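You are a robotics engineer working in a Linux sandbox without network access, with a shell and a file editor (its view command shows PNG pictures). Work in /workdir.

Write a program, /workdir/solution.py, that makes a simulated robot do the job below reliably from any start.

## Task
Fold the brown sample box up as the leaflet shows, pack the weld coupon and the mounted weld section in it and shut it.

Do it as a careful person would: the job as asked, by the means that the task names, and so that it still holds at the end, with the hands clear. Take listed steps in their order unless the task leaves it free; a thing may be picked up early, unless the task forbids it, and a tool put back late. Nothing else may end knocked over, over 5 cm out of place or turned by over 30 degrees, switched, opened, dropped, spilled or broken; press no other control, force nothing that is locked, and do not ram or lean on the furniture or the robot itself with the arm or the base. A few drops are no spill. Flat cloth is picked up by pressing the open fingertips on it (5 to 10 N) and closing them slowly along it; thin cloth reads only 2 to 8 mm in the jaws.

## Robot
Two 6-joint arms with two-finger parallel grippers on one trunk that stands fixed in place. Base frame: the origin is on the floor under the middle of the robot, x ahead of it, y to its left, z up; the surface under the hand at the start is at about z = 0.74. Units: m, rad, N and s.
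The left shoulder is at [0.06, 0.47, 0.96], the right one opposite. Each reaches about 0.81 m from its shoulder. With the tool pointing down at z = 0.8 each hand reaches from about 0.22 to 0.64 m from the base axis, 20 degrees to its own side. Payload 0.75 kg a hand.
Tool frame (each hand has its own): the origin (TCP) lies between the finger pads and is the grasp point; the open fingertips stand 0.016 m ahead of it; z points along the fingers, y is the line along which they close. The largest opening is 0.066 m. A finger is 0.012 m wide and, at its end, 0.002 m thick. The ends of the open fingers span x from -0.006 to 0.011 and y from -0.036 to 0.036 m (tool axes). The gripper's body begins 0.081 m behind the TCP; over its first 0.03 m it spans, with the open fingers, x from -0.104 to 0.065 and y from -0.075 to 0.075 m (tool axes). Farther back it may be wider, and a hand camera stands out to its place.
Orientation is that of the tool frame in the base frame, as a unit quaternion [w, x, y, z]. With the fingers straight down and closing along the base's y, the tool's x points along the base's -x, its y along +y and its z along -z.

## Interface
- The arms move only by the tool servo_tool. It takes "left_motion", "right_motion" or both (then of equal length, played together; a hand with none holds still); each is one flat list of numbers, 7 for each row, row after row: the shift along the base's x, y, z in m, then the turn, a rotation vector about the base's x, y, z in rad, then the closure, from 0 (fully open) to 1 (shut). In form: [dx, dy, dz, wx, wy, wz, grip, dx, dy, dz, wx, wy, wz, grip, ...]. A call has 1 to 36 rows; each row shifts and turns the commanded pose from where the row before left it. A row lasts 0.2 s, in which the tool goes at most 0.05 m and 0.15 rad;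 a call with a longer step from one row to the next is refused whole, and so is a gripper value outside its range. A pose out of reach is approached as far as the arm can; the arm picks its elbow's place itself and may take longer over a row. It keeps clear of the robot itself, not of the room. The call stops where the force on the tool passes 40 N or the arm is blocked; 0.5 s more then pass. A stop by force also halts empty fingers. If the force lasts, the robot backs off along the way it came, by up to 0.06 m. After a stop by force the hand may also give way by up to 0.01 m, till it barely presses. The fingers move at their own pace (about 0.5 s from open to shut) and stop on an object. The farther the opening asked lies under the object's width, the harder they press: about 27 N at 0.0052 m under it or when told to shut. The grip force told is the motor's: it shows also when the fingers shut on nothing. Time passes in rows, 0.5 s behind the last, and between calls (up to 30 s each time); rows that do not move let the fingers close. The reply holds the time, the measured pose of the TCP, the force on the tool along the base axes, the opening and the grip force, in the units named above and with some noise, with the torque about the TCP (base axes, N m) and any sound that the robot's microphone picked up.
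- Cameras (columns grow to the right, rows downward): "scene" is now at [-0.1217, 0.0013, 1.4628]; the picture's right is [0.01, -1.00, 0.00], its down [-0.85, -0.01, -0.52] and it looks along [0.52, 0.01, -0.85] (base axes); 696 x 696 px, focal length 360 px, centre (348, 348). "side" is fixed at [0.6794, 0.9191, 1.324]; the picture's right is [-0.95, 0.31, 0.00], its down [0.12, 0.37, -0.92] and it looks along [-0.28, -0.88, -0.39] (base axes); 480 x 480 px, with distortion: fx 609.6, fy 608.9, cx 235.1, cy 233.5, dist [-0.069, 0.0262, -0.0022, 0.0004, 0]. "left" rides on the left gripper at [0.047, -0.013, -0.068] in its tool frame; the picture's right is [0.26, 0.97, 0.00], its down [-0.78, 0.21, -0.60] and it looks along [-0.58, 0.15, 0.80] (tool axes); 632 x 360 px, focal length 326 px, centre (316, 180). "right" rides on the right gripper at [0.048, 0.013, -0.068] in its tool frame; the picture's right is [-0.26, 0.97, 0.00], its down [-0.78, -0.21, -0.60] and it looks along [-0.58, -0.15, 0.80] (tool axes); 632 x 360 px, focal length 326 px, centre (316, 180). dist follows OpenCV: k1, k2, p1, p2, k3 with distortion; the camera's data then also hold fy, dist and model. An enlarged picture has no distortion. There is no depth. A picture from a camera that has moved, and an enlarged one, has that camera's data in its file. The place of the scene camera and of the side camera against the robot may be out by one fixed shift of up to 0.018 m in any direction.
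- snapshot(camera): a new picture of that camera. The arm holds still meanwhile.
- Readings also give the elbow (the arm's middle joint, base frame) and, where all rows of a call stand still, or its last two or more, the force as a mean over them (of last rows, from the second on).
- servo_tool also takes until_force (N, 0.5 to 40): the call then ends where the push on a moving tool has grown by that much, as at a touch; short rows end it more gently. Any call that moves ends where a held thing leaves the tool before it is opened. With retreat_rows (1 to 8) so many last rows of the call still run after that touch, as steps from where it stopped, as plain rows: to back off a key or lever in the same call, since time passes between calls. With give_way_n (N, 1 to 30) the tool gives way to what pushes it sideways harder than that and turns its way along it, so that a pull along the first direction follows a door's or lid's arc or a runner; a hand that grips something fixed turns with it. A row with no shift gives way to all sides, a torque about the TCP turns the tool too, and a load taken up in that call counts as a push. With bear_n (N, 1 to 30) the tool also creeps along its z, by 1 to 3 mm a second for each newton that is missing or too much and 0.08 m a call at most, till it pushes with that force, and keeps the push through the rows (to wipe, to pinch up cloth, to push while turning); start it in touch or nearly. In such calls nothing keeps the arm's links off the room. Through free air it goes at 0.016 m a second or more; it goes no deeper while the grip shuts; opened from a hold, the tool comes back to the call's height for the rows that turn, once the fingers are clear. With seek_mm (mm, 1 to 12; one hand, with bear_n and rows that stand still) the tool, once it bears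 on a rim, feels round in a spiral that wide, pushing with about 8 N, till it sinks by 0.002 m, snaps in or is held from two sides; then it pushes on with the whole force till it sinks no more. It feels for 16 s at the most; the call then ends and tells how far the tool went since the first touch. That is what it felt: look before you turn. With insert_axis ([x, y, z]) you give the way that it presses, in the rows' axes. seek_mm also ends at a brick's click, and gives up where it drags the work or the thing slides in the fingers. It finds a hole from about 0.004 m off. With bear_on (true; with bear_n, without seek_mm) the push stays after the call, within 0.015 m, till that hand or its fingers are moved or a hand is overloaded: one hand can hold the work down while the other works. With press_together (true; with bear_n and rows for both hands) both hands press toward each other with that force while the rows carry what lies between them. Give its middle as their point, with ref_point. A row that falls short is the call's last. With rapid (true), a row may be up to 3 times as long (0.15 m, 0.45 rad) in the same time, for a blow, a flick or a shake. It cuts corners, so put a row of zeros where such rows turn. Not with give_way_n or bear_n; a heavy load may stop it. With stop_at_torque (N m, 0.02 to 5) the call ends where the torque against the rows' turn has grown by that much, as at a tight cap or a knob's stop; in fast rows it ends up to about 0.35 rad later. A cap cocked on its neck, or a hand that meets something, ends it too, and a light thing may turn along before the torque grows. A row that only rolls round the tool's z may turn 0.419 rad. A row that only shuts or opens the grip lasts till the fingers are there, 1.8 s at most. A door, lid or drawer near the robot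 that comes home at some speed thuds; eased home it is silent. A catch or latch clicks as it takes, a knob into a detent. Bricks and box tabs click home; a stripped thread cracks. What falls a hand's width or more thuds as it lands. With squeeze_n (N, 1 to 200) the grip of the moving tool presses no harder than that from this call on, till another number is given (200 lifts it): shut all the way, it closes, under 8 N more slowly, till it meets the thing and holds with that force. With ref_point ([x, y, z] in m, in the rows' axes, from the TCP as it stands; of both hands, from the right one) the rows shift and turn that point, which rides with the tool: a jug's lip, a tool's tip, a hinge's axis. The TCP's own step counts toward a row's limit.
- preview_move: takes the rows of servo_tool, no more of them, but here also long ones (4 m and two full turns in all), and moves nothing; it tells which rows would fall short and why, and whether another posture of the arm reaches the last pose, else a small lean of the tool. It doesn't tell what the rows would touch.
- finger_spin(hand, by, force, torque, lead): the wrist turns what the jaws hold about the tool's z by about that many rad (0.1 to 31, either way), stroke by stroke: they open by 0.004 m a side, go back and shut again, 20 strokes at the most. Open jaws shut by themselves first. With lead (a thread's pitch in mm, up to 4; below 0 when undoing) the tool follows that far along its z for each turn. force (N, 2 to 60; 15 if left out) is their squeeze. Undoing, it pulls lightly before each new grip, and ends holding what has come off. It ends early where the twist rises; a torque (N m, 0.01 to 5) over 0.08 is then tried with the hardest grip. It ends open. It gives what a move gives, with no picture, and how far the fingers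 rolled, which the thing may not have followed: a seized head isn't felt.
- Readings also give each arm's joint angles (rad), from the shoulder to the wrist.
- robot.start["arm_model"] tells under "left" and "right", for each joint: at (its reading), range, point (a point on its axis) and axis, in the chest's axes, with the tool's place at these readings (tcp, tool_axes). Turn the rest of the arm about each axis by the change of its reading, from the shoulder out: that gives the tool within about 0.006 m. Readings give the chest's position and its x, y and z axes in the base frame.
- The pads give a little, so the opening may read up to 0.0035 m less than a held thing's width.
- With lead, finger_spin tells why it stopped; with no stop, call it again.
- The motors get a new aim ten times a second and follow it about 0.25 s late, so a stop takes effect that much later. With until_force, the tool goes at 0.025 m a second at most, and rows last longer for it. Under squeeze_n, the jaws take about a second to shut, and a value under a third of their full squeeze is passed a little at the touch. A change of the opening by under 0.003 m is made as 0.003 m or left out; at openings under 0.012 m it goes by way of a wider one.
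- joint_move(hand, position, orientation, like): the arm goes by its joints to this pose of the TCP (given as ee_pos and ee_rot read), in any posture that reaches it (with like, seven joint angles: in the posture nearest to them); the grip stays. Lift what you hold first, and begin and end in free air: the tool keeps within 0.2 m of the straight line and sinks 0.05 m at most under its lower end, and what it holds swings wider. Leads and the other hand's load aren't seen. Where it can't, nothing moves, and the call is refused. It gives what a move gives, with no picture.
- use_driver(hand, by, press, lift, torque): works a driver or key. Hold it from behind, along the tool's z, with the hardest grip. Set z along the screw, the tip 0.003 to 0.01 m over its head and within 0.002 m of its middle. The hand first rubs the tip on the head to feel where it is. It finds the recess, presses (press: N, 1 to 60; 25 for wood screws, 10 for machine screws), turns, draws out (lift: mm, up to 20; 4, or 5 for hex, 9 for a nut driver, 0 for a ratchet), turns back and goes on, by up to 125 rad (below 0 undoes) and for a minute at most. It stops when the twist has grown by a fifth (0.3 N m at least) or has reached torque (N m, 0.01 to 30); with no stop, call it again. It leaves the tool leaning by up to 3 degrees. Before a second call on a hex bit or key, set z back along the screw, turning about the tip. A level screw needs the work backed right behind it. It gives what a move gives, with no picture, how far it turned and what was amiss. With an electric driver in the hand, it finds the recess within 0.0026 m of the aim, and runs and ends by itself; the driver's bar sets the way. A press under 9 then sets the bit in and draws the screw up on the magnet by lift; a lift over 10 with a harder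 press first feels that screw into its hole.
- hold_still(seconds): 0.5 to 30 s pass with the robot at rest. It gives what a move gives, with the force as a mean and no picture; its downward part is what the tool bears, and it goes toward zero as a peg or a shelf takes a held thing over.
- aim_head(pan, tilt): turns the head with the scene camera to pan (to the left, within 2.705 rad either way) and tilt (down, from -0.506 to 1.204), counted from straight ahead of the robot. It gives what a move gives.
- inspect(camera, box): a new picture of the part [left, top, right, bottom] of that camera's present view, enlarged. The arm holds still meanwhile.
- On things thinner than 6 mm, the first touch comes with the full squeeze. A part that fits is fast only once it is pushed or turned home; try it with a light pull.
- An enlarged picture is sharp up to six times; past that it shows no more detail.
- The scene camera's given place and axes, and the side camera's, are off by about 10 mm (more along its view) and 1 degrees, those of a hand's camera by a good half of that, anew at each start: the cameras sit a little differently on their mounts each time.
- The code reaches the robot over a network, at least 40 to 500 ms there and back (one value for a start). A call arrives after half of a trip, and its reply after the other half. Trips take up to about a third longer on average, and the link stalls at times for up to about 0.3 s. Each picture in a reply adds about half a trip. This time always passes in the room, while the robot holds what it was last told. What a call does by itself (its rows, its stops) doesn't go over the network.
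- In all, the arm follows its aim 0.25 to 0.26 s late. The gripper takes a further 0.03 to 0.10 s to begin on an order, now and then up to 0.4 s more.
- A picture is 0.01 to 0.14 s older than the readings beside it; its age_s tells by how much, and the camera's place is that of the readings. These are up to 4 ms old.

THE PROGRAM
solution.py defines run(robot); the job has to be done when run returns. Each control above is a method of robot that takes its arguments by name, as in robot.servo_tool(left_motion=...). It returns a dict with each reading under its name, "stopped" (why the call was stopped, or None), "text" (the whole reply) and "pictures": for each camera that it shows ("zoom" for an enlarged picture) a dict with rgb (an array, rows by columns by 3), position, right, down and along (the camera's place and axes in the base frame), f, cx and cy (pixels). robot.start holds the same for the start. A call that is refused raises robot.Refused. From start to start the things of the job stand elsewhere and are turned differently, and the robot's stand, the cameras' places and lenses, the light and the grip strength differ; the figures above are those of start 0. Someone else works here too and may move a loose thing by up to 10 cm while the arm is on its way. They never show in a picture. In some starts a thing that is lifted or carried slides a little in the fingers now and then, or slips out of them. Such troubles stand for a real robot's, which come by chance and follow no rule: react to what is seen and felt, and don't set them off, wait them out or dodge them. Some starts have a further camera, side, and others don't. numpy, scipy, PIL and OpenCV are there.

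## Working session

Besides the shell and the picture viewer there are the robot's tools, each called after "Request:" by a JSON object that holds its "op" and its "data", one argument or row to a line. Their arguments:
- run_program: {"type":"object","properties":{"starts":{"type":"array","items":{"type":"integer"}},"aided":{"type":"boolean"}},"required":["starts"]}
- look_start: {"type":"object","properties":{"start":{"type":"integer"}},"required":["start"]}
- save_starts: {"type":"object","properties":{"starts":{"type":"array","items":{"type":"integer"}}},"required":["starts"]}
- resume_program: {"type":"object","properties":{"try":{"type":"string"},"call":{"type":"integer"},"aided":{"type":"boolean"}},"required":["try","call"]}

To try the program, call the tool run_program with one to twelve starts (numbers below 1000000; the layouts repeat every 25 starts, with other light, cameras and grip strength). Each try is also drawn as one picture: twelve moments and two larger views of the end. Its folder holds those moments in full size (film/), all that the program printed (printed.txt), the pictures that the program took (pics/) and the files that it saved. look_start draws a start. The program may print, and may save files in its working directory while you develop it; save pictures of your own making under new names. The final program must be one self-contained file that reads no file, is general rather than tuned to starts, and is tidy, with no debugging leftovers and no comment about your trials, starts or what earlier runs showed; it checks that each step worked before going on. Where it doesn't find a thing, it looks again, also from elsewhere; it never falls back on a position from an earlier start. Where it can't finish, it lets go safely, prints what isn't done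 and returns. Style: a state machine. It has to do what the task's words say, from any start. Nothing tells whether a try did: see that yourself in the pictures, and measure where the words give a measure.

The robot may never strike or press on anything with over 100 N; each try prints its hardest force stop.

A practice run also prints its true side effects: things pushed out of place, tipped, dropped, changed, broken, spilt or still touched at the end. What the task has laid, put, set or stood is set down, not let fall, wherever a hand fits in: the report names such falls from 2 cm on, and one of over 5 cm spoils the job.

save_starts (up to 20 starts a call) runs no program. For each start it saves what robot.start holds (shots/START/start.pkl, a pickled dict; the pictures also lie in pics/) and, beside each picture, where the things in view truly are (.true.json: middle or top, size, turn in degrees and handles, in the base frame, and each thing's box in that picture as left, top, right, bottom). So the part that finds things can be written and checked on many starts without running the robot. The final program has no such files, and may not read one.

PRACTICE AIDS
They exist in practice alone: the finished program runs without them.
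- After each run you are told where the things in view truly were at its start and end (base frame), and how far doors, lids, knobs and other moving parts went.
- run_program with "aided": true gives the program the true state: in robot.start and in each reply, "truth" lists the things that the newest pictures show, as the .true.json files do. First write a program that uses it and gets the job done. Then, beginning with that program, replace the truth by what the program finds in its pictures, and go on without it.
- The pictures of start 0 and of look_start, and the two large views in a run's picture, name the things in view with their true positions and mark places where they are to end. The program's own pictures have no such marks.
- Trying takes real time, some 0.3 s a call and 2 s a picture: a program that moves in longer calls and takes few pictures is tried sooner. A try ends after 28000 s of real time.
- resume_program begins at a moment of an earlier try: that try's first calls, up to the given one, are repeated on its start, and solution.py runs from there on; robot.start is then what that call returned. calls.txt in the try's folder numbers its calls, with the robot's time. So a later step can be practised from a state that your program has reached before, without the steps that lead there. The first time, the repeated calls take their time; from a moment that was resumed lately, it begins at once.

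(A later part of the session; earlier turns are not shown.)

```bash
cd /workdir/dev; sed -n 1,330p d_ops.py
```

```text
# ---------------------------------------------------------------- the moves that the jobs are made of

VERTICAL = np.diag([0.0, 0.0, 1.0])
CREASE = 1.4


class Hands(Body):
    def __init__(self, robot):
        super().__init__(robot)
        self.room, self.obstacle = Room(), np.zeros((1, 3))

    def work_at(self, place, box, room):
        for arm in self.arms.values():
            arm.work = place
        self.room, self.obstacle = room, np.vstack([place.world(box.cloud()), *(thing.points for thing in room.things)])

    def clearance(self, hand, steps, grip):
        gap, points = np.inf, hand_points(grip)
        for q in steps:
            p, R = forward(hand, q)[:2]
            gap = min(gap, self.room.gap(points @ R.T + p), self.room.gap(forearm(hand, q)) - 0.04,
                      hand_gap(grip, (self.obstacle - p) @ R), (points @ R[2]).min() + p[2] - TABLE)
        return gap

    def travel(self, goals):
        """Takes the arms to these joint angles and grips, arching the shoulder as far as is needed to pass over things."""
        ways = {}
        for hand, (goal, grip) in goals.items():
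            arm = self.arms[hand]
            start = inverse(hand, *arm.goal)
            routes = []
            for arch in (0, 0.15, 0.3, 0.45):
                up = np.array([0, -arch, 0, 0, 0, 0])
                route = [start + (goal - start) * share + up for share in (0.1, 0.9) if arch] + [goal]
                routes.append((min(0.04, self.clearance(hand, joint_steps([start, *route])[1:-1:2], grip)) - 0.01 * arch, route))
                if routes[-1][0] > 0.03:
                    break
            ways[hand] = arm.joint_way(max(routes, key=lambda r: r[0])[1], grip)
        self.move(ways)

    def ferry(self, hand, stroke):
        """Carries a held item to above where this stroke begins, as low over the table and the box as may be."""
        arm = self.arms[hand]
        way = [dict(to=arm.aim, R=arm.work.R.T @ arm.goal[1]),
               *arm.joint_way([inverse(hand, arm.work.world(stroke.tcps[0] + UP * 0.04), arm.work.R @ stroke.R)], arm.grip)]
        obstacle, heights = arm.work.local(self.obstacle), []
        for w in way:
            near = np.linalg.norm(obstacle[:, :2] - w["to"][:2], axis=1) < 0.06
            w["to"][2] = obstacle[near, 2].max(initial=TABLE + 0.006) + 0.02
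            while w["to"][2] < TABLE + 0.2 and hand_gap(0.4, (obstacle - w["to"]) @ w["R"] + arm.point) < 0.008:
                w["to"][2] += 0.01
            heights.append(w["to"][2])
        for k, w in enumerate(way):
            w["to"][2], w["step"] = max(heights[max(0, k - 1):k + 2]), 0.025
        self.move({hand: way}, holding=True)

    def home(self, *hands):
        hands = hands or HANDS
        self.travel({hand: (HOME[hand], self.arms[hand].grip) for hand in hands})
        astray = [hand for hand in hands if np.linalg.norm(self.arms[hand].error) > 0.004]
        if astray:
            self.move({hand: self.arms[hand].joint_way([HOME[hand] - 0.06, HOME[hand]], self.arms[hand].grip) + [{}]
                       for hand in astray})
            for hand in astray:
                self.arms[hand].register()

    def hover(self, strokes):
        goals = {}
        for hand, k in strokes.items():
            arm = self.arms[hand]
            arm.point = k.point
            goals[hand] = inverse(hand, arm.work.world(k.tcps[0] + UP * HOVER), arm.work.R @ k.R), k.grip
        self.travel(goals)

    def let_go(self, *hands, by=UP * 0.02):
        for hand in hands:
            self.arms[hand].anchor()
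            self.arms[hand].bias = np.zeros(6)
        self.move({hand: [dict(push=np.zeros(3), rows=2, heading=unit(by)), dict(to=self.arms[hand].aim + by, step=0.01)]
                   for hand in hands})

    def leave(self, *hands):
        aims = {hand: self.arms[hand].aim for hand in hands}
        self.move({hand: [dict(to=aim + UP * max(0, TABLE + HOVER + 0.02 - aim[2]))] for hand, aim in aims.items()})
        self.home(*hands)

    def free(self):
        """Opens both hands, wherever they are, and takes them home."""
        for arm in self.arms.values():
            arm.restart()
        self.move({hand: [dict(grip=min(arm.grip, 0.5), rows=3)] for hand, arm in self.arms.items()})
        self.leave(*HANDS)

    def touch(self, spots):
        """Lowers the fingertips till they rest on what lies at these places."""
        self.move({hand: [dict(to=at + UP * 0.03), dict(to=at + UP * 0.008, step=0.011)] for hand, at in spots.items()})
        self.settle(*spots, within=0.0015, tries=1)
        sinking = dict(spots)
        for depth in np.arange(-0.002, 0.018, 0.003):
            before = {hand: self.arms[hand].tip[2] for hand in sinking}
            self.move({hand: [dict(to=at - UP * depth, step=0.004, heading=-UP)] for hand, at in sinking.items()})
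            sinking = {hand: at for hand, at in sinking.items()
                       if depth < 0 or self.arms[hand].error[2] < 0.002 or before[hand] - self.arms[hand].tip[2] > 0.001}
            if not sinking:
                break
        for hand in spots:
            self.arms[hand].anchor(VERTICAL)

    def press(self, hand, at, force):
        self.touch({hand: at})
        self.move({hand: [dict(push=-force * UP, rows=3, heading=-UP)]})

    def pinch(self, hand, at):
        self.move({hand: [dict(to=at, step=0.03)]})
        self.settle(hand, within=0.002, tries=1)
        self.move({hand: [dict(grip=1.0, rows=3)]})

    def meet_edge(self, hand, way, force):
        """Slides a fingertip lightly along the table till it pushes on an edge with this force."""
        arm, hold = self.arms[hand], self.arms[other(hand)].push
        start = arm.tip
        self.move({hand: [dict(push=-UP, heading=UP, rows=2)]})
        for share in (0.15, 0.3, 0.5, 0.75, 1, 1, 1, 1):
            gone = (arm.tip - start) @ way
            self.move({hand: [dict(to=start + way * (gone + 0.0015), heading=way, rows=2, push=force * share * way - UP)],
                       other(hand): [dict(push=hold - 0.5 * force * share * way, rows=2)]})
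            if (arm.tip - start) @ way > 0.02:
                break
            if share == 1 and (arm.tip - start) @ way - gone < 0.0007:
                return
        raise Trouble("the fingertip found no edge")

    def sweep(self, hand, waypoint, angles, hold, back):
        """Carries a fingertip round a crease, holds it there so that the crease sets, and goes back."""
        arm = self.arms[hand]
        for a, b in zip(angles, angles[1:]):
            self.move({hand: [waypoint(x, 1) for x in ((a + b) / 2, b)]})
            arm.correct(0.7)
        self.settle(hand)
        self.wait(hold)
        arm.bias = arm.bias * 0.5
        self.move({hand: [waypoint(x, 0.8 - k / 5) for k, x in enumerate(np.linspace(angles[-1], back, 6)[1:])]})


# ---------------------------------------------------------------- the jobs

PRESSING = any_roll(tool_directions((0, 15, 30, 42), 30))


def pressing(routes, boxes, touched=("floor", "lid", "back wall"), orientations=PRESSING):
    """Choices that bring the shut fingertips along one of these routes, each a list of places and a cost."""
    return Choices((Stroke(R, 0, 1.0, path + lift, cost + 1.5 * (1 + R[2, 2]))
                    for R in orientations for lift in [UP * overhang(R, 0, 1.0)] for path, cost in routes), boxes, touched)


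def lifting_orientations(out):
    """Orientations in which one finger's inner face looks at an edge, leaning back from it a little."""
    for lean in (12, 20, 30):
        c, s = np.cos(rad(lean)), np.sin(rad(lean))
        face, down = UP * s - out * c, -UP * c - out * s
        for skew in (0, 14, -14, 28, -28):
            for side in (-1, 1):
                yield frame(rot(face * rad(skew)) @ down, -side * face), side, ((lean - 14) / 18) ** 2 + (skew / 28) ** 2


def ramp_orientations(axis, inward, least):
    """Orientations in which one open finger's inner face is a ramp under an edge that runs along this axis."""
    for z in tool_directions((22, 28, 35, 42, 50)):
        face = unit(np.cross(z, axis))
        face = face * np.sign(face[2])
        lean = deg(np.arcsin(face[2]))
        if z @ inward > 0 and least <= lean <= 62:
            for side in (-1, 1):
                yield frame(z, -side * face), side, lean, max(0, (least + 20 - lean) / 16) ** 2 + 0.8 * (z @ axis) ** 2


class Slide(Job):
    """Moves the box over the table, along a way that is known to be clear."""

    name = "move the box"

    def standing(self, room, place):
        return 0

    def leg(self, room, way):
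        """The plan for as much of the way as can be done in one go."""
        for count in range(len(way), 1, -1):
            self.way = way[:count]
            plan = self.plan(room, *(way[k] for k in np.unique(np.linspace(0, count - 1, 4).astype(int))),
                             limit=4.5 if count > 4 else WORST)
            if plan.hand:
                return plan
        return Plan()


class Drag(Slide):
    """Slides the box under the fingertips of both hands."""

    def __init__(self, box):
        spots = {"floor": [(0, -40), (0, 40)], "inner wall": [(0, -158)], "front wall": [(0, -106)], "back wall": [(0, 106)],
                 "lid": [(0, 200)], "right side": [(115, 0)], "left side": [(-115, 0)]}
        lying = [name for name in spots if box.frame(name)[0][2, 2] > 0.998]
        choices = pressing([(np.array([spot(*xy)]), 0) for name in lying for xy in spots[name]], [box], (*lying, "wall top"),
                           any_roll(tool_directions((0, 20, 38), 45), 45))
        super().__init__(box, choices, choices)
        self.together += crowding(np.linalg.norm(choices.paths - choices.paths[:, 0], axis=-1) - 0.12, 0.2)

    def perform(self, hands, hand, worker, holder):
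        strokes, start = {hand: worker, other(hand): holder}, self.way[0]
        hands.touch({h: k.path[0] for h, k in strokes.items()})
        hands.move({h: [dict(push=-10 * UP, rows=3)] for h in HANDS})
        ways = {h: [] for h in HANDS}
        for h, (a, b) in product(HANDS, zip(self.way, self.way[1:])):
            before, after = (start.of(place).world(hands.arms[h].tip) for place in (a, b))
            ways[h].append(dict(to=after, R=start.of(b).R @ strokes[h].R, rows=4,
                                push=-10 * UP + (after - before) * 3 / (np.linalg.norm(after - before) + 0.003)))
        hands.move(ways)
        for h in HANDS:
            hands.arms[h].correct(0.8, np.eye(3) - VERTICAL)
        hands.move({h: [dict(rows=3)] for h in HANDS})
        hands.let_go(*HANDS)


class Carry(Slide):
    """Pinches a standing wall and slides the box by it."""

    GRIP = 0.4

    def __init__(self, box, walls):
        strokes = []
        for name in walls:
            normal = box.frame(name)[0][:, 2]
            for along in (-0.04, 0, 0.04):
                at = box.point(name, PANELS[name].at(0.028, along, 0.0034 * (name == "front wall")))
                for skew in (0, 15, -15, 30, -30):
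                    z = rot(normal * rad(skew)) @ -(box.frame(name)[0] @ PANELS[name].out)
                    strokes += [Stroke(frame(z, side * normal), 0, self.GRIP, [at], (skew / 30) ** 2) for side in (-1, 1)]
        super().__init__(box, Choices(strokes, [box], (*walls, "wall top", "inner wall")))

    def perform(self, hands, hand, worker, holder):
        hands.pinch(hand, worker.path[0])
        steps = [self.way[0].of(place) for place in self.way]
        hands.move({hand: [dict(to=step.world(worker.path[0]) + UP * 0.002, R=step.R @ worker.R, step=0.02) for step in steps]}, holding=True)
        hands.settle(hand, within=0.003, tries=1)
        hands.move({hand: [dict(grip=self.GRIP, rows=2)]})


def sliding(box):
    walls = [name for name in ("left side", "right side") if 60 < box.angles[name] < 112] + ["front wall"] * box.rolled
    return Carry(box, walls) if walls else Drag(box)


class RaiseLid(Job):
    """Lifts the flap's edge by friction, so that the lid's crease sets a little folded and the box can rock on it."""

    name, TOP, FORCE = "lid", 58, 8.0

    def __init__(self, box):
        flap = PANELS["flap"]
        self.out, self.radius = flap.out, flap.length + PANELS["lid"].length
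        self.angles = np.linspace(max(0, box.angles["lid"]), self.TOP, 25)
        boxes = [box.folded({"lid": a}) for a in self.angles[::12]]
        edges = {along: np.array([b.point("flap", flap.at(flap.length, along)) for b in boxes]) for along in (-0.04, 0, 0.04)}
        workers = (Stroke(R, side, 0.0, edge + UP * (overhang(R, side, 0) - CARD / 2), cost + (along / 0.08) ** 2)
                   for R, side, cost in lifting_orientations(self.out) for along, edge in edges.items())
        routes = [(np.array([spot(x, 103)]), abs(x) / 80) for x in (-45, 0, 45)]
        super().__init__(box.folded({"lid": 20}), Choices(workers, boxes, ("flap",)), pressing(routes, boxes[-1:]))

    def perform(self, hands, hand, worker, holder):
        arm, out = hands.arms[hand], self.out
        hands.press(other(hand), holder.path[0], 20)
        spokes = np.outer(np.cos(rad(self.angles)), out) + np.outer(np.sin(rad(self.angles)), UP)
        height, start = spokes[0][2] * self.radius, worker.path[0] + out * 0.008
        if height < 0.012:
            hands.touch({hand: start - UP * height})
        else:
            hands.move({hand: [dict(to=start - UP * 0.01, step=0.02)]})
        hands.meet_edge(hand, -spokes[0], self.FORCE)
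        hinge = arm.tip - spokes[0] * self.radius
        for radii in np.split(spokes[1:], 4):
            hands.move({hand: [dict(to=hinge + r * self.radius, push=-self.FORCE * r) for r in radii]})
            if (arm.tip - hinge) @ radii[-1] < self.radius - 0.012:
                raise Trouble("the lid's edge slipped off the fingertip")
        hands.wait(3)
        hands.move({hand: [dict(push=np.zeros(3), rows=3, heading=out)], other(hand): [dict(push=-20 * UP, rows=3)]})
        hands.let_go(hand, by=out * 0.05 + UP * 0.02)
        hands.let_go(other(hand))


class FoldOver(Job):
    """Rocks the box on its raised lid to get a finger under a flat panel, then folds that panel up and over."""

    def __init__(self, box, name, top, hold=8):
        self.name, self.top, self.hold = name, top, hold
        panel = self.panel = PANELS[name]
        self.on_lid, lid = panel.parent == "lid", box.angles["lid"]
        whole_front = name == "front wall"
        length = 0.0997 if whole_front else panel.length
        self.radius, self.down = length - 0.013, box.rocked(lid) if self.on_lid else box
        tilt = deg(np.arcsin(0.026 / abs(panel.at(length)[1] - PANELS["lid"].hinge[1])))
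        rocked = box.rocked(np.clip(lid - tilt if self.on_lid else tilt + FLEX, 0, lid))
        angles = np.linspace(0, top, 5)[1:]
        boxes = [rocked, rocked] + [self.down.folded({name: a}) for a in angles]
        workers = []
        for along in (-0.03, 0, 0.03):
            under = np.array([self.down.point(panel.parent, panel.at(d, along, -CARD / 2)) for d in (length + 0.012, self.radius)])
            arc = [self.place(a, along) for a in angles]
            for R, side, lean, cost in ramp_orientations(panel.axis, -panel.out, 18 if whole_front else 28):
                workers.append(Stroke(R, side, 0.0, [*(under + UP * overhang(R, side, 0)), *arc],
                                      cost + (along / 0.06) ** 2, lean=lean, along=along))
        touched = (name, "inner wall", *(n for n, p in PANELS.items() if p.parent == name))
        routes = []
        for a in (0.015, -0.03):
            for b in (-0.035, 0, 0.035):
                at = PANELS[panel.parent].corners.mean(0) + UP * CARD / 2 + panel.out * a + panel.axis * b
                first = at if self.on_lid else flat(0, 205)
                routes.append((np.array([box.point("lid", first), rocked.point("lid", first), self.down.point(panel.parent, at)]),
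                               ((a - 0.015) / 0.07) ** 2 + (b / 0.07) ** 2))
        super().__init__(box.creased(name, top), Choices(workers, boxes, touched), pressing(routes, [box, rocked, boxes[-1]]),
                         (([0, 1, -2], slice(None)), (slice(0, -2), [2])))

    def place(self, angle, along):
        return self.down.folded({self.name: angle}).point(self.name, self.panel.at(self.radius, along, -0.0024))

    def perform(self, hands, hand, worker, holder):
        helper, out = other(hand), self.panel.out
        hands.move({helper: [dict(to=holder.path[0] + UP * 0.012), dict(to=holder.path[1], step=0.008)]})
        hands.settle(helper, tries=1)
```

```bash
cd /workdir/dev; sed -n 331,660p d_ops.py
```

```text
        hands.touch({hand: worker.path[0]})
        level = UP * (hands.arms[hand].tip[2] - worker.path[0][2])
        outside, under = worker.path[:2] + level
        hands.move({hand: [dict(to=outside + UP * 0.002, heading=UP), dict(to=under + UP * 0.002, step=0.008)]})
        hands.settle(hand, within=0.0015, tries=1)
        hands.move({hand: [dict(to=under, push=-6 * UP, rows=2)]})
        if not self.on_lid:
            hands.move({helper: [dict(to=holder.path[0], step=0.008), dict(to=holder.path[0] + UP * 0.035),
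                                 dict(to=holder.path[2] + UP * 0.07)]})
        hands.press(helper, holder.path[2], 26)

        def waypoint(angle, load):
            normal = rad(max(angle, 85 - worker.lean))
            force = load * CREASE * self.panel.width / self.radius
            return dict(to=self.place(angle, worker.along) + level, push=force * (UP * np.cos(normal) - out * np.sin(normal)), rows=2)

        hands.sweep(hand, waypoint, np.linspace(0, self.top, 8), self.hold, self.top * 0.45)
        hands.let_go(hand, by=out * 0.02)
        hands.let_go(helper, by=holder.path[0] - holder.path[2] + UP * 0.01 if self.on_lid else UP * 0.02)


class FoldEar(Job):
    """Pinches the ear of a standing side and turns it round its crease, into the box."""

    GRIP = 0.5

    def __init__(self, box, name, top):
        self.name, panel = name, PANELS[name]
        inward, along = -PANELS[panel.parent].out, -panel.out
        self.angles = np.linspace(box.angles[name], top, 9)
        boxes = [box] + [box.folded({panel.parent: 88, name: a}) for a in self.angles]
        middle = panel.at(0.039) + inward * 0.0005
        path = [b.point(name, middle) for b in boxes]
        frames = np.array([b.frame(name)[0] for b in boxes])
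        workers = [Stroke(frames @ frame(inward + panel.out * np.tan(rad(skew)), side * UP), 0, [self.GRIP] + [1.0] * len(self.angles),
                          path, (skew / 20) ** 2) for skew in (0, 10, -10, 20, -20) for side in (-1, 1)]
        routes = [(np.array([inward * x + along * y + spot(0, 0)]), (x / 0.12) ** 2 + (y / 0.15) ** 2)
                  for x in (0, 0.045) for y in (-0.02, 0.02, 0.06)]
        super().__init__(box.creased(name, top).folded({panel.parent: 88}),
                         Choices(workers, boxes, (name, panel.parent)), pressing(routes, boxes[-1:]))

    def perform(self, hands, hand, worker, holder):
        hands.press(other(hand), holder.path[0], 14)
        hands.pinch(hand, worker.path[0])
        way = [dict(to=to, R=R) for to, R in zip(worker.path[1:], worker.turns[1:])]
        hands.move({hand: way})
        hands.wait(4)
        back = [w for w, angle in zip(way, self.angles) if angle > 0.5 * self.angles[-1]]
        hands.move({hand: back[::-1] + [dict(grip=self.GRIP, rows=2)]})
        hands.let_go(*HANDS)


class RollFront(Job):
    """Pushes the front wall upright, rolls the inner wall over the ears and pinches it home."""

    name, GRIP = "inner wall", 0.28

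    def __init__(self, box):
        self.box, panel = box, PANELS["inner wall"]
        stages = [(90, roll) for roll in (0, 45, 90, 135, 180)]
        workers = []
        for along in (-0.02, 0, 0.02):
            start = box.point("inner wall", panel.at(panel.length, along)) - [0, 0.022, 0.02]
            path = [start] + [self.place(*stage, along) for stage in stages]
            workers += [Stroke(frame(turn(1, rad(skew)) @ -UP, np.array([0.0, side, 0.0])), side, self.GRIP, path,
                               (skew / 25) ** 2 + (along / 0.04) ** 2, along=along) for skew in (0, 14, -14, 28, -28) for side in (-1, 1)]
        routes = [(np.array([spot(x, y)]), (x / 80) ** 2 + ((y - 50) / 80) ** 2) for x in (-30, 0, 30) for y in (50, 100)]
        boxes = [box] + [self.shape(*stage) for stage in stages]
        front = ("front wall", "wall top", "inner wall", "right front ear", "left front ear")
        super().__init__(box.folded(dict.fromkeys((*front, "right side", "left side"), 90)),
                         Choices(workers, boxes, front), pressing(routes, [self.shape(90, 90)]))

    def shape(self, front, roll):
        top = np.interp(roll, (0, 24, 106, 160, 180), (0, 12, 94, 94, 90))
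        return self.box.folded({"front wall": front, "wall top": top, "inner wall": roll - top})

    def place(self, front, roll, along):
        radius = np.interp(roll, (0, 30, 90, 106, 135), (0.024, 0.016, 0.014, 0.014, 0.033))
        return self.shape(front, roll).point("inner wall", PANELS["inner wall"].at(radius, along, -CARD / 2))

    def perform(self, hands, hand, worker, holder):
        arm, helper = hands.arms[hand], other(hand)
        hands.press(helper, holder.path[0], 22)
        hands.move({hand: [dict(to=worker.path[0], step=0.025)]})
        hands.settle(hand, within=0.002, tries=1)

        def waypoint(front, roll):
            tip, grip = self.place(front, roll, worker.along), self.GRIP
            if roll > 106:
                grip = max(grip, 1 - (tip[1] + 0.0829 + np.interp(roll, (106, 130), (0.012, 0))) / OPENING)
            push = self.shape(front, roll).frame("inner wall")[0][:, 2] * np.interp(roll, (0, 30, 106, 135), (3, 12, 14, 8))
            if roll > 106:
                push = push * UP
            return dict(to=tip + worker.R @ (arm.point - fingertip(worker.side, grip)), grip=grip, push=push, rows=2)

        for part in ([(70, 0), (80, 0), (90, 0)], [(90, 15), (90, 30), (90, 45)], [(90, 60), (90, 75), (90, 90)], [(90, 106)]):
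            way = [waypoint(*stage) for stage in part]
            hands.move({hand: way, helper: [dict(push=-22 * UP - 0.4 * w["push"] * [0, 1, 0], rows=2) for w in way]})
            arm.correct(0.6, VERTICAL)
        hands.move({helper: [dict(push=-16 * UP, rows=2)]})
        hands.move({hand: [waypoint(90, roll) for roll in (115, 125, 135)]})
        arm.point, low = TIP, spot(worker.along * PANELS["inner wall"].axis[0] / MM, -78, 6)
        hands.move({hand: [dict(to=low + [0, 0.007, 0.008], grip=0.55, push=-14 * UP, rows=4),
                           dict(to=low + [0, 0.007, 0], push=-22 * UP, rows=3)]})
        hands.move({hand: [dict(push=np.zeros(3), heading=UP, rows=2), dict(to=low, grip=1.0, rows=5)]})
        for _ in range(3):
            for lean in (13, -5):
                hands.move({hand: [dict(R=turn(0, rad(lean)) @ frame(worker.R[:, 2] * [1, 0, 1], worker.R[:, 1] * [0, 1, 0]), rows=4)]})
            if arm.width < 0.0105:
                break
        hands.move({hand: [dict(grip=0.7, rows=6), dict(grip=0.1, rows=3)]})
        hands.let_go(*HANDS)


class Crimp(Job):
    """Pushes a panel that already stands farther over, so that it springs back less."""

    def __init__(self, box, name, top, hold=8):
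        self.name, self.hold, panel = name, hold, PANELS[name]
        self.panel, self.radius = panel, panel.length - 0.013
        self.down = box.rocked(box.angles["lid"]) if panel.parent == "lid" else box
        self.angles = np.linspace(box.angles[name], top, 5)
        boxes = [self.down.folded({name: a}) for a in (self.angles[0], *self.angles)]
        workers = []
        for along in (-0.03, 0, 0.03):
            arc = [self.place(a, along) for a in self.angles]
            workers += [Stroke(R, 0, 1.0, [arc[0] + panel.out * 0.022, *arc], (along / 0.06) ** 2 + 3 * (0.6 + R[:, 2] @ panel.out) ** 2,
                               along=along) for R in PRESSING if R[:, 2] @ panel.out < -0.2]
        routes = [(np.array([b.point(panel.parent, at) for b in (box, self.down)]), ((a - 0.015) / 0.07) ** 2 + (k / 0.07) ** 2)
                  for a in (0.015, -0.03) for k in (-0.035, 0, 0.035)
                  for at in [PANELS[panel.parent].corners.mean(0) + UP * CARD / 2 + panel.out * a + panel.axis * k]]
        touched = (name, *(n for n, p in PANELS.items() if p.parent == name))
        super().__init__(box.creased(name, top), Choices(workers, boxes, touched), pressing(routes, [box, boxes[-1]]))

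    def place(self, angle, along):
        return self.down.folded({self.name: angle}).point(self.name, self.panel.at(self.radius, along, -0.004))

    def perform(self, hands, hand, worker, holder):
        helper, out = other(hand), self.panel.out
        hands.move({helper: [dict(to=holder.path[0] + UP * 0.012)]})
        hands.press(helper, holder.path[1], 26)
        hands.move({hand: [dict(to=worker.path[0], step=0.03)]})
        hands.settle(hand, within=0.002, tries=1)

        def waypoint(angle, load):
            force = load * CREASE * self.panel.width / self.radius * min(1, (angle - self.angles[0]) / 40)
            return dict(to=self.place(angle, worker.along), push=force * (UP * np.cos(rad(angle)) - out * np.sin(rad(angle))), rows=2)

        hands.sweep(hand, waypoint, self.angles, self.hold, self.angles[-1] * 0.55)
        hands.let_go(hand, by=out * 0.02)
        hands.let_go(helper, by=holder.path[0] - holder.path[1] + UP * 0.015)


class CreaseBack(Job):
    """Pins the back wall to the table and tips the tray up by one side, which folds the back wall's crease."""

    name, GRIP, TOP = "back wall", 0.4, 55

    def __init__(self, box):
        angles = np.r_[0, np.linspace(0, self.TOP, 6), 0.4 * self.TOP]
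        boxes = [box] + [box.tipped(a) for a in angles[1:]]
        self.turns = turn(0, -rad(angles))
        workers = []
        for name, y, first, swing in product(("left side", "right side"), (-0.04, -0.02), (40, 30, 20), (self.TOP, 40)):
            side, R = PANELS[name], box.frame(name)[0]
            path = [b.point(name, side.at(0.026) + [0, y, 0]) for b in boxes]
            leans = turn(0, rad(first - angles * swing / self.TOP))
            workers += [Stroke(leans @ frame(-R @ side.out, k * R[:, 2]), 0, [self.GRIP] + [1.0] * 6 + [self.GRIP], path,
                               (y + 0.04) * 8 + (self.TOP - swing) / 30) for k in (-1, 1)]
        routes = [(np.array([spot(x, 116)]), (x / 40) ** 2) for x in (-15, 0, 15)]
        super().__init__(box.folded({"back wall": 21}), Choices(workers, boxes, ("left side", "right side")),
                         pressing(routes, [boxes[-2]]), ((slice(0, -2), [0]),))

    def perform(self, hands, hand, worker, holder):
        hands.press(other(hand), holder.path[0], 26)
        hands.pinch(hand, worker.path[0])
        way = [dict(to=to, R=R, step=0.015, push=2.5 * T[:, 2]) for to, R, T in zip(worker.path, worker.turns, self.turns)]
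        hands.move({hand: way[2:-1]}, holding=True)
        hands.wait(8)
        hands.move({hand: [*way[-3:3:-1], dict(way[-1], push=np.zeros(3))]}, holding=True)
        hands.let_go(other(hand), by=UP * 0.035)
        hands.move({hand: [dict(way[1], push=np.zeros(3)), dict(grip=self.GRIP, rows=2)],
                    other(hand): [dict(to=holder.path[0] + [0, -0.01, 0.08], rows=5)]})
        hands.let_go(hand)


class Shut(Job):
    """One open hand strokes the lid over and ends astride its crease; the other holds the front wall, then tucks the flap in."""

    STAGES = ((43, 40, 0.11), (43, 42, 0.046), (59, 43, 0.046), (74, 44, 0.046), (87, 46, 0.046), (90, 54, 0.046), (90, 70, 0.046))
    name, ASTRIDE = "shut", (71, 81, 88)

    def __init__(self, box):
        now, lid, flap = (box.angles["back wall"], box.angles["lid"]), PANELS["lid"], PANELS["flap"]
        stages = [stage for stage in self.STAGES if sum(stage[:2]) > sum(now) + 8]
        boxes = [box, box] + [box.folded({"back wall": back, "lid": angle}) for back, angle, _ in stages]
        boxes += [box.folded({"back wall": 90, "lid": angle, "flap": box.angles["flap"] if angle < 75 else 92}) for angle in self.ASTRIDE]
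        workers = []
        for R, along in product(any_roll(tool_directions((22, 30, 38)), 15), (-0.025, 0, 0.025)):
            side = np.sign(R[2, 1]) or 1
            behind = -side * OPENING * R[:, 1]
            if behind[1] > 0.046 and 0.028 < -behind[2] < 0.043 and R[1, 2] < -0.25:
                radii = [stage[2] for stage in stages] + [(behind[1] - 0.001) / np.sin(rad(angle)) for angle in self.ASTRIDE]
                edge = box.point("lid", lid.at(lid.length, along)) - UP * 0.03
                path = [edge + [0, 0.04, 0], edge + [0, 0.005, 0]]
                path += [b.point("lid", lid.at(r, along, -0.003)) for b, r in zip(boxes[2:], radii)]
                workers.append(Stroke(R, side, 0.0, path, (along / 0.05) ** 2 + (behind[0] / 0.03) ** 2))
        ajar, half, shut = boxes[-3:]
        self.folds = np.linspace(box.angles["flap"], 108, 5)
        tuckers = []
        for x in (-0.03, 0, 0.03):
            arc = [ajar.folded({"flap": angle}).point("flap", flap.at(0.026, x, -0.003)) for angle in self.folds]
            path = [spot(x / MM, -58, 46), spot(x / MM, -135, 66), arc[0] + [0, -0.012, 0.022], *arc, spot(x / MM, arc[-1][1] / MM, 56),
                    spot(x / MM, -95, 62), half.point("lid", lid.at(0.14, x, -0.025)), shut.point("lid", lid.at(0.138, x, -0.002))]
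            tuckers += [Stroke(R, 0, 1.0, path, (x / 0.06) ** 2 + 4 * (0.83 - R[1, 2]))
                        for R in any_roll(tool_directions((50, 56), 15)) if R[1, 2] > 0.7]
        super().__init__(box.folded({"back wall": 88, "lid": 93, "flap": 86}), Choices(workers, boxes, ("lid", "flap", "back wall"), True),
                         Choices(tuckers, [boxes[-5], boxes[-4], *[ajar] * 6, half, half, half, shut],
                                 ("front wall", "wall top", "inner wall", "flap", "lid")), ((slice(-6, -2), slice(0, -2)),))

    def perform(self, hands, hand, worker, holder):
        helper, forward = other(hand), np.array([0.0, -1.0, 0.0])
        hands.press(helper, holder.path[0], 20)
        hands.move({hand: [dict(to=worker.path[0], step=0.03)]})
        hands.settle(hand, within=0.003, tries=1)
        for to in worker.path[1:-4]:
            hands.move({hand: [dict(to=to, step=0.015)]})
        hands.let_go(helper, by=0.008 * forward + UP * 0.016)
        hands.move({helper: [dict(to=holder.path[1], step=0.02)]})
        hands.move({hand: [dict(to=to, step=0.005, push=-3.5 * UP) for to in worker.path[-4:-2]]})
        hands.move({helper: [dict(to=holder.path[2] + 0.03 * forward, step=0.02), dict(to=holder.path[2], step=0.015)]})
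        hands.settle(*HANDS, within=0.0015, tries=1)
        for to, load in zip(holder.path[3:8], (0, 1, 3, 5, 6)):
            hands.move({helper: [dict(to=to, rows=3, push=-load * forward)], hand: [dict(push=0.7 * load * forward - 3.5 * UP, rows=3)]})
        hands.move({helper: [dict(to=holder.path[8], rows=5)], hand: [dict(to=worker.path[-2], push=4 * forward - 8 * UP, rows=5)]})
        hands.move({helper: [dict(to=holder.path[9], push=np.zeros(3), rows=3)], hand: [dict(push=-8 * UP, rows=3)]})
        hands.move({helper: [dict(to=holder.path[10] + 0.03 * forward, step=0.02), dict(to=holder.path[10], step=0.02)]})
        hands.move({helper: [dict(to=holder.path[11], step=0.008), dict(push=-15 * UP, rows=3)]})
        hands.wait(8)
        hands.let_go(hand, by=UP * 0.03 - 0.01 * forward)
        hands.let_go(helper)
        hands.wait(3)


class Transfer(Job):
    """Picks an item up and sets it down at one of these targets: places in the box's frame, each with a cost."""

    def __init__(self, box, item, targets, base):
        self.name, self.item, self.base = item.name, item, base
        self.grip, self.targets = 0.2 if item.round else 0.36, [place for place, _ in targets]
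        turns = product(range(0, 360, 30), [0]) if item.round else product((0, 180), (0, 15, -15, 30, -30))
        self.grasps = [(turn(2, rad(yaw)) @ turn(1, rad(tilt)) @ frame(-UP, np.array([0.0, 1.0, 0.0])), turn(2, rad(skew)),
                        (tilt / 30) ** 2 + (skew / 20) ** 2) for yaw, skew in turns for tilt in (0, 15, -15, 30, -30, 40, -40)]
        super().__init__(box, Choices((Stroke(place.R @ R, 0, self.grip, [place.p + UP * (base + 0.006 + overhang(R, 0, 0))], cost)
                                       for R, *_ in self.grasps for place, cost in targets), [box], ("floor",)))

    def plan(self, room, place, limit=WORST):
        best, source, picks, puts = Plan(), place.of(self.item.place), None, self.workers
        standing, room = self.standing(room, place) if self.base > TABLE else 0, self.room(room)
        for hand in HANDS if standing < limit else ():
            putting = puts.costs(hand, [place], room, limit - standing)[0].reshape(-1, len(self.targets)) + standing
            if putting.min() >= limit:
                continue
            picks = picks or Choices((Stroke(source.R @ skew @ R, 0, 0.0, [source.p + UP * (self.item.base + 0.006 + overhang(R, 0, 0))], cost)
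                                      for R, skew, cost in self.grasps), [self.outcome], ("floor",))
            total = picks.costs(hand, [place], room)[0][:, None] + putting
            while total.min() < limit:
                i, k = np.unravel_index(total.argmin(), total.shape)
                j = i * len(self.targets) + k
                if not picks.checked[i]:
                    total[i] += picks.check_box(i)
                elif not puts.checked[j]:
                    total[i, k] += puts.check_box(j)
                else:
                    limit = total[i, k]
                    best = Plan(limit, hand, picks.strokes[i])
                    best.worker.put, best.target = puts.strokes[j], Item(self.name, place.then(self.targets[k]), self.base)
        return best

    def room(self, room):
        return room.without(self.item.solid)

    def holds(self, arm):
        return arm.grip > 0.9 and arm.width > 0.012

    def perform(self, hands, hand, worker, holder):
        hands.move({hand: [dict(to=worker.path[0] + UP * 0.03), dict(to=worker.path[0] + UP * 0.004, step=0.012)]})
        hands.settle(hand, within=0.002, tries=2)
        hands.move({hand: [dict(to=worker.path[0], step=0.004), dict(grip=1.0, rows=5)]})
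        if not self.holds(hands.arms[hand]):
            raise Trouble(f"the {self.name} is not in the jaws")
        self.set_down(hands, hand, worker.put)

    def set_down(self, hands, hand, stroke):
        hands.ferry(hand, stroke)
        hands.settle(hand, within=0.002, tries=1)
        hands.touch({hand: stroke.path[0]})
        if not self.holds(hands.arms[hand]):
            raise Trouble(f"the {self.name} slipped out of the jaws")
        hands.move({hand: [dict(grip=stroke.grip, rows=3)]})
        hands.let_go(hand)

    def give_up(self, hands, plan):
        if self.holds(hands.arms[plan.hand]):
            self.set_down(hands, plan.hand, plan.worker)
        else:
            hands.let_go(plan.hand)


def packing(box, item):
    """Sets an item on one half of the box's floor, clear of where the flap and the wings come down and of what lies there already."""
    targets = []
    for yaw, x, y in product(rad(np.arange(0, 360, 30)), (-1, 1), (-1, 1)):
        half = Item(item.name, Place(0, 0, yaw)).corners.max(0) + 0.004 * item.round
        place = Place(x * (0.068 - half[0]), 0.006 + y * (0.05 - half[1]), yaw)
        if all(Item(item.name, place).solid.distance(points).min() > 0.008 for points in box.load):
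            targets.append((place, 0.3 * (y < 0)))
    return Transfer(box, item, targets or [(Place(), 0)], TABLE + CARD)
```

```bash
cd /workdir/dev; cat i_eyes.py j_main.py x_truth.py dbg.py
```

```text
# ---------------------------------------------------------------- looking

class Eyes:
    """The cameras, and what has been learnt of their faults."""

    def __init__(self, hands):
        self.hands, self.robot = hands, hands.robot
        self.fault, self.wide, self.colours = np.zeros(6), None, None

    def aim(self, pan, tilt):
        self.hands.update(self.robot.aim_head(pan=pan, tilt=tilt))
        self.fault, self.wide = np.zeros(6), View(self.robot.snapshot(camera="scene")["pictures"]["scene"])

    def picture(self, points, margin=0.0):
        """An enlarged picture of these points and their surroundings."""
        wide = self.wide.shifted(self.fault)
        uv = wide.project(points)
        half = min(np.ptp(uv, axis=0).max() / 2 + margin * wide.f / 0.9, wide.size.min() / 2 - 1)
        middle = np.clip((uv.min(0) + uv.max(0)) / 2, half, wide.size - half)
        return self.robot.inspect(camera="scene", box=[int(x) for x in (*(middle - half), *(middle + half))])["pictures"]["zoom"]

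    def view(self, points, margin=0.0):
        return hide_robot(View(self.picture(points, margin)).shifted(self.fault), self.hands.arms)

    def sight_blank(self):
        """A sighting of the flat blank, and the estimate (as in `adjust`) that it leads to."""
        plane = Plane(self.view(NEARBY))
        self.colours = Colours(plane)
        places = find_blank(plane, self.colours)
        picture, found = self.picture(places[0].world(Box().cloud()), 0.05), []
        for place in places:
            sighting = Sighting(View(picture))
            sighting.view.hidden = hide_robot(View(picture).shifted(self.fault), self.hands.arms).hidden
            x = np.r_[place.p[:2], place.yaw, self.fault, np.zeros(34)]
            sighting.measure(x, True)
            found.append((sighting, x))
        sighting, x = max(found, key=lambda pair: pair[0].fits)
        if sighting.fits < 0.7:
            raise Trouble("the flat blank is not to be seen")
        return sighting, adjust([sighting], x)

    def survey(self):
        """The blank's place and the room, as well as the scene camera alone can tell them."""
        x = self.sight_blank()[1]
        self.fault = x[3:9]
        return Place(*x[:3]), self.map_room(Place(*x[:3]))

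    def map_room(self, place):
        view = self.view(NEARBY)
        score, leaflet = find_leaflet(Plane(view), self.colours)
        things = [leaflet.world(LEAFLET)] if score > 0.15 else []
        for corners in things:
            cover(view.hidden, view, corners)
        return Room(find_table(Plane(view), self.colours, place), [Solid(corners, 1) for corners in things])

    def tour(self, hand, place, room):
        """Sightings of the blank by one hand's camera."""
        arm, shots = self.hands.arms[hand], []
        for joints in viewpoints(hand, place, room):
            self.hands.travel({hand: (joints, 0.0)})
            self.hands.wait(0.5)
            shots.append((self.robot.snapshot(camera=hand)["pictures"][hand], arm.reading))
        self.hands.home(hand)
        mask = finger_mask([picture for picture, _ in shots])
        mount = fit_mount(View(shots[0][0]), shots[0][1], mask)
        sightings = [Sighting(View(picture), hand, reading, mount) for picture, reading in shots]
        for sighting in sightings:
            sighting.view.hidden = np.float32(cv2.dilate(mask[::2, ::2], np.ones((9, 9))))
        return sightings

    def calibrate(self, room):
        """Finds the faults of the scene camera and of both arms from many views of the blank; returns the blank's place."""
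        first, x = self.sight_blank()
        self.hands.work_at(Place(*x[:3]), Box(), room)
        sightings = [first, *(sighting for hand in HANDS for sighting in self.tour(hand, Place(*x[:3]), room))]
        if Place(*self.sight_blank()[1][:3]).apart(Place(*x[:3])) > 0.005:
            raise Trouble("the blank has been moved")
        for rough in (True, False):
            for sighting in sightings[1:]:
                sighting.measure(x, rough)
            x = adjust(sightings, x)
        agreed = Counter(s.hand for s in sightings if s.fits > 0.6 and np.linalg.norm(s.misses(x)) < 8)
        if min(agreed[hand] for hand in HANDS) < 4:
            raise Trouble("the cameras do not agree about the blank")
        self.fault = x[3:9]
        for hand, arm in self.hands.arms.items():
            arm.calibrate(faults_of(hand, x))
        return Place(*x[:3])


# ---------------------------------------------------------------- the state machine

def folding(box, name, top, hold=8):
    if box.angles[name] >= 50:
        return Crimp(box, name, top, hold)
    return FoldOver(box, name, top, hold) if box.angles["lid"] >= 13 else RaiseLid(box)


def both(part, least, job, *arguments):
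    return [(f"{side} {part}", least, job, (f"{side} {part}", *arguments)) for side in ("right", "left")]


# The leaflet's folds. Those of a stage may come in any order: the crease, the least angle that will do, the job and its arguments.
STAGES = (both("side", 74, folding, 146),
          both("front ear", 72, FoldEar, 160),
          [("front wall", 28, folding, ("front wall", 88, 3))],
          [("inner wall", 76, RollFront, ())],
          both("back ear", 72, FoldEar, 160),
          [*both("wing", 87, folding, 157), ("flap", 48, folding, ("flap", 120, 4))],
          [("back wall", 13, CreaseBack, ())])
HEAD_AIMS = ((0.0, 0.95), (-0.25, 0.85), (0.25, 1.05))
EASY, HARD, TRIES = 2.0, 4.5, 6


class Stuck(Exception):
    """The job cannot be finished."""


class Packer:
    """Each state is a method that returns the next one."""

    def __init__(self, robot):
        self.hands = Hands(robot)
        self.eyes, self.tries = Eyes(self.hands), Counter()
        self.fixtures, self.box, self.place, self.items, self.packed = Room(), Box(), None, {}, set()
        self.job, self.plan, self.goal, self.calibrated = None, None, None, False

    def run(self):
        state = self.survey
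        while state:
            try:
                state = state()
            except (Trouble, self.hands.robot.Refused) as trouble:
                print(f"{state.__name__}: {trouble}")
                state = self.recover
            except Stuck as reason:
                print(f"cannot go on: {reason}")
                state = self.give_up

    def count(self, what, most=TRIES):
        self.tries[what] += 1
        if self.tries[what] > most:
            raise Stuck(f"'{what}' has been tried {most} times")

    @property
    def loose(self):
        return [item for item in self.items.values() if item.base == TABLE]

    @property
    def room(self):
        return Room(self.fixtures.edges, self.fixtures.things[1:] + [item.solid for item in self.loose])

    def open_jobs(self):
        """The jobs that may come next."""
        if self.box.shut and len(self.packed) == len(SIZES):
            return []
        for stage in STAGES[4 * self.box.rolled:]:
            jobs = [job(self.box, *arguments) for name, least, job, arguments in stage
                    if self.box.angles[name] < least or name == "inner wall"]
            if jobs:
                return jobs
        for name in SIZES:
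            if name not in self.packed:
                if name not in self.items:
                    raise Trouble(f"the {name} is not to be seen")
                return [packing(self.loaded(set(SIZES) - {name}), self.items[name])]
        return [Shut(self.box)]

    def loaded(self, names):
        inside = [item for name, item in self.items.items() if name in names and item.base > TABLE]
        return Box(self.box.angles, [self.place.local(item.solid.points) for item in inside])

    def search(self, jobs, room, limit):
        """The best place to which the box can be slid for one of these jobs: its cost, the way there and the job."""
        routes, best = Routes(room, self.box, self.place), (np.inf, None, None)
        for bound in np.unique(np.minimum(limit, (2.4, 3.4, 5, WORST))):
            for job in jobs:
                cost, goal = job.best_place(room, routes.places(), min(bound, best[0]))
                if goal:
                    best = (cost, routes.way_to(goal), job)
            if best[1]:
                break
        return best

    def survey(self):
        self.count("find the blank")
        self.hands.home()
        self.eyes.aim(*HEAD_AIMS[(self.tries["find the blank"] - 1) % len(HEAD_AIMS)])
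        self.place, self.fixtures = self.eyes.survey()
        return self.calibrate

    def calibrate(self):
        self.place = self.eyes.calibrate(self.fixtures)
        self.fixtures, self.calibrated = self.eyes.map_room(self.place), True
        return self.look

    def look(self):
        job, self.job = self.job, None
        self.box, self.place = self.eyes.find_box(self.box, job.outcome if job else self.box, job.way if job else [self.place])
        self.items = self.eyes.find_items(self.box, self.place, self.fixtures, self.items)
        self.packed -= {item.name for item in self.loose}
        self.box = self.loaded(SIZES)
        return self.move if self.goal and self.place.apart(self.goal) > 0.03 else self.choose

    def choose(self):
        jobs, room, self.goal = self.open_jobs(), self.room, None
        if not jobs:
            return self.finish
        self.job, self.plan = min(((job, job.plan(room, self.place)) for job in jobs), key=lambda pair: pair[1].cost)
        here = self.plan.cost - 0.5 * self.tries["new place"]
        if here > EASY and self.tries["new place"] < 5:
            cost, way, _ = self.search(jobs, room, min(here, WORST))
            if min(cost, here) > HARD and self.loose:
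                _, freed, job = self.search(jobs, self.fixtures, min(cost, here, WORST + 1) - 1)
                if freed and self.plan_parking(freed, job):
                    return self.work
            if way:
                self.tries["new place"] += 1
                self.job, self.goal, self.tries["slide"] = None, way[-1], 0
                return self.move
        if not self.plan.hand:
            raise Stuck(f"the hands cannot reach the box for '{self.job.name}'")
        self.count(self.job.name)
        self.tries["new place"] = 0
        return self.work

    def plan_parking(self, way, job):
        """Plans to set aside the item that is most in the way of this move and this job."""
        swept = thinned(np.vstack([way[-1].world(job.sweep), *(place.world(self.box.cloud()) for place in way)]) * [1, 1, 0], 0.02)

        def distance(point):
            return np.linalg.norm(swept[:, :2] - point[:2], axis=1).min()

        for item in sorted(self.loose, key=lambda item: distance(item.place.p)):
            room, spots = self.room.without(item.solid), []
            for x, y in product(np.arange(0.3, 0.7, 0.04), np.arange(-0.48, 0.5, 0.04)):
                at = np.array([[x, y, TABLE + 0.01]])
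                if room.inside(at) > 0.055 and room.gap(at) > 0.075 and distance(at[0]) > max(0.08, distance(item.place.p) + 0.03):
                    spots.append((np.linalg.norm(at[0, :2] - item.place.p[:2]) + 8 * max(0, 0.22 - distance(at[0])), x, y))
            targets = [(self.place.of(Place(x, y, item.place.yaw + rad(swing))), cost + abs(swing) / 200)
                       for cost, x, y in sorted(spots)[:30] for swing in (0, 45, -45)]
            if targets and self.tries["park " + item.name] < 4:
                parking = Transfer(self.box, item, targets, TABLE)
                plan = parking.plan(self.room, self.place)
                if plan.hand:
                    self.tries["park " + item.name] += 1
                    self.job, self.plan = parking, plan
                    return True
        return False

    def move(self):
        self.tries["slide"] += 1
        job = sliding(self.box)
        self.plan = job.leg(self.room, Routes(self.room, self.box, self.place).way_to(self.goal))
        if not self.plan.hand or self.tries["slide"] > TRIES:
            return self.choose
        self.job = job
        return self.work

    def work(self):
        hands, job, plan = self.hands, self.job, self.plan
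        job.way = job.way or [self.place]
        hands.work_at(self.place, self.box, job.room(self.room))
        hands.hover(plan.strokes)
        if self.eyes.sees_change(self.box, self.place, self.loose):
            self.count("follow things that were moved")
            self.job = None
        else:
            try:
                job.perform(hands, plan.hand, plan.worker, plan.holder)
                self.note_done(job, plan)
            except Trouble as trouble:
                print(f"{job.name}: {trouble}")
                job.give_up(hands, plan)
            hands.work_at(job.way[-1], job.outcome, job.room(self.room))
        hands.leave(*plan.strokes)
        return self.look

    def note_done(self, job, plan):
        if isinstance(job, Transfer):
            self.items[job.name] = plan.target
            self.packed |= {job.name}

    def recover(self):
        self.count("recover", 12)
        self.hands.free()
        return self.look if self.calibrated else self.survey

    def finish(self):
        self.hands.wait(10)
        self.box, self.place = self.eyes.find_box(self.box, self.box, [self.place])
        if not self.box.shut:
            return self.choose
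        print("done: the box is folded, packed and shut")

    def give_up(self):
        with suppress(Trouble, self.hands.robot.Refused):
            self.hands.free()
        folds = [name for stage in STAGES[4 * self.box.rolled:] for name, least, *_ in stage if self.box.angles[name] < least]
        print("not done:", ", ".join([f"fold the {name}" for name in folds] + [f"pack the {name}" for name in SIZES if name not in self.packed]
                                     + ["shut the box"]))


def run(robot):
    Packer(robot).run()

def find_box(s,before,after,way):
    r=s.robot; s.view(np.vstack([way[-1].world(b.cloud()) for b in (before,after)]),0.05); n=r.n; r.snapshot(camera='scene')
    keep('box',n=n,before=before.angles,after=after.angles,way=[tup(p) for p in way],T=dict(r.T))
    print('  look',r.n,r.news())
    return Box({**after.angles,**r.angles()}),s.gauge.then(r.place())
def find_items(s,box,place,room,known):
    r=s.robot; out={}
    for n in SIZES:
        t=r.T[n]; P=s.gauge.then(Place(*t['centre'][:2],rad(t['yaw']))); out[n]=Item(n,P,TABLE+CARD*bool(abs(place.local(P.p)).max()<0.08))
        if n not in known or known[n].place.apart(P)>0.004: print('  item',n,pl(P),t['tilt'],pl(known[n].place) if n in known else '')
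    return out
def sees_change(s,box,place,loose):
    r=s.robot; s.view(NEARBY); keep('hover',n=r.n,angles=box.angles,place=tup(place),T=dict(r.T))
    moved=s.gauge.then(r.place()).apart(place)>0.005 or any(np.linalg.norm(s.gauge.world(np.array(r.T[i.name]['centre']))[:2]-i.place.p[:2])>0.005 for i in loose)
    if moved: print('  MOVED',r.n)
    return moved
Eyes.find_box,Eyes.find_items,Eyes.sees_change=find_box,find_items,sees_change


import builtins, pickle, time
_LOG=open('out.txt','w')
def print(*a): builtins.print(*a,file=_LOG,flush=True)
np.set_printoptions(precision=3,suppress=True,linewidth=200)
TN={'lid flap':'flap','right lid wing':'right wing','left lid wing':'left wing'}
SHORT={'right side':'Rs','left side':'Ls','right front ear':'Rfe','left front ear':'Lfe','right back ear':'Rbe','left back ear':'Lbe','front wall':'fw','wall top':'wt','inner wall':'iw','back wall':'bw','lid':'lid','right wing':'Rw','left wing':'Lw','flap':'fl'}
class Spy:
    """wraps robot: logs calls, keeps the latest truth"""
    def __init__(s,robot):
        s.r=robot; s.start=robot.start; s.Refused=robot.Refused; s.T={}; s.n=0; s.shown={}; s.tag=''; s.quiet=False; s.ref=None; s._sc=None; s.note('start',{},robot.start)
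    def note(s,name,k,r):
        for t in r.get('truth',[]): s.T[t['name']]=t
        s.time=r.get('time_s',getattr(s,'time',0) if 'time' in vars(s) else 0)
        d={a:b for a,b in r.items() if a!='pictures'}; d['call']=name; d['tag']=s.tag
        d['pics']={c:{a:b for a,b in p.items() if a!='rgb'} for c,p in r.get('pictures',{}).items()}
        with open('log.pkl','ab') as f: pickle.dump(d,f)
        s.last=r
    def __getattr__(s,name):
        def call(**k):
            r=getattr(s.r,name)(**k); s.n+=1; s.note(name,k,r); return r
        return call
    def angles(s): return {TN.get(n[17:],n[17:]):t['now'] for n,t in s.T.items() if 'now' in t}
    def place(s):
        b=s.T['brown sample box']; P=Place(*b['centre'][:2],rad(b['yaw'])); A=[[0,0,0]]; B=[b['centre']]
        for k in ('right side','left side','front wall','back wall'):
            t=s.T.get('brown sample box '+k)
            if t and np.linalg.norm((P.world(PANELS[k].hinge)-t['pivot'])[:2])<0.0025: A.append(PANELS[k].hinge); B.append(t['pivot'])
        f=least_squares(lambda x:np.r_[(Place(*x).world(np.array(A))-B)[:,:2].ravel(),0.05*(x[2]-P.yaw)],[*P.p[:2],P.yaw]).x
        return Place(*f)
    def news(s,key='look'):
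        b=s.T.get('brown sample box')
        if not b: return ''
        d={SHORT[k]:v for k,v in s.angles().items()}; d['box']=(*np.round(np.array(b['centre'][:2])*1000).astype(int).tolist(),b['yaw'],b['tilt'])
        old=s.shown.setdefault(key,{}); out={k:v for k,v in d.items() if (v!=old.get(k) if k=='box' else abs(v-old.get(k,0))>0.9)}
        old.update(out); return ' '.join(f'{k}={v}' for k,v in out.items()).replace(', ',',')
def _ints(v): return '['+' '.join(str(int(round(x))) for x in v)+']'
_update=Body.update
def _logged(self,reply,hands=()):
    _update(self,reply,hands); s=self.robot
    if not isinstance(s,Spy): return
    extra=[l for l in reply['text'].split('\n') if not l.startswith(('left_','right_','left joints','right joints','chest','head','time_s','stops so far'))]
    import inspect
    fr=[f.function for f in inspect.stack(0)[2:5] if f.function not in ('move','run','<module>')]
    print(s.n,'/'.join(fr[:1]),' | '.join(f"{h[0]}{_ints((A.tip-UP*TABLE)*1000)} e{_ints(A.error*1000)} F{_ints(A.force@A.work.R)}"+(f' w{A.width*1000:.0f}' if 0.002<A.width<0.064 else '') for h in hands for A in [self.arms[h]]),s.news('step'),' '.join(extra)[:160])
Body.update=_logged
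def desc(hand,k,place):
    z=k.R[:,2]; return f"{hand[0]} dir{deg(np.arctan2(z[1],z[0])):.0f} tilt{deg(np.arccos(-z[2])):.0f} q{_ints(deg(inverse(hand,place.world(k.tcps[0]),place.R@k.R)))}"
def pl(P): return f"({P.p[0]*1000:.0f},{P.p[1]*1000:.0f},{deg(P.yaw)%360:.0f})"
import os
if os.environ.get('FAKE'): Hands.meet_edge=lambda s,*a: None
def keep(what,**k):
    with open('state.pkl','ab') as f: pickle.dump(dict(what=what,**k),f)
def tup(P): return (*P.p[:2],P.yaw)
_work=Packer.work
def work(s):
    j,p,r=s.job,s.plan,s.hands.robot
    print(f"  do {r.n} t={r.time:.0f} cpu={time.process_time():.0f} {type(j).__name__} {j.name} {p.cost:.1f}",pl(s.place),'->'+pl(j.way[-1]) if j.way else '',*[desc(h,k,s.place)+' |' for h,k in p.strokes.items()])
    return _work(s)
Packer.work=work
_cal=Packer.calibrate
def calibrate(s):
    n=_cal(s); r=s.hands.robot
    if r.T: s.eyes.gauge=s.place.then(r.place().of(Place()))
    print('  calibrated',r.n,pl(s.place),pl(r.place()) if r.T else '',np.array(s.fixtures.edges).round(2).tolist(),[t.corners[[0,4],:2].round(2).tolist() for t in s.fixtures.things[1:]])
    keep('cal',n=r.n,fault=s.eyes.fault,faults={h:a.faults for h,a in s.hands.arms.items()},place=tup(s.place),gauge=tup(s.eyes.gauge) if r.T else None,edges=s.fixtures.edges,things=[t.corners for t in s.fixtures.things[1:]],colours=vars(s.eyes.colours))
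    return n
Packer.calibrate=calibrate
def run(robot):
    Packer(Spy(robot)).run()
```

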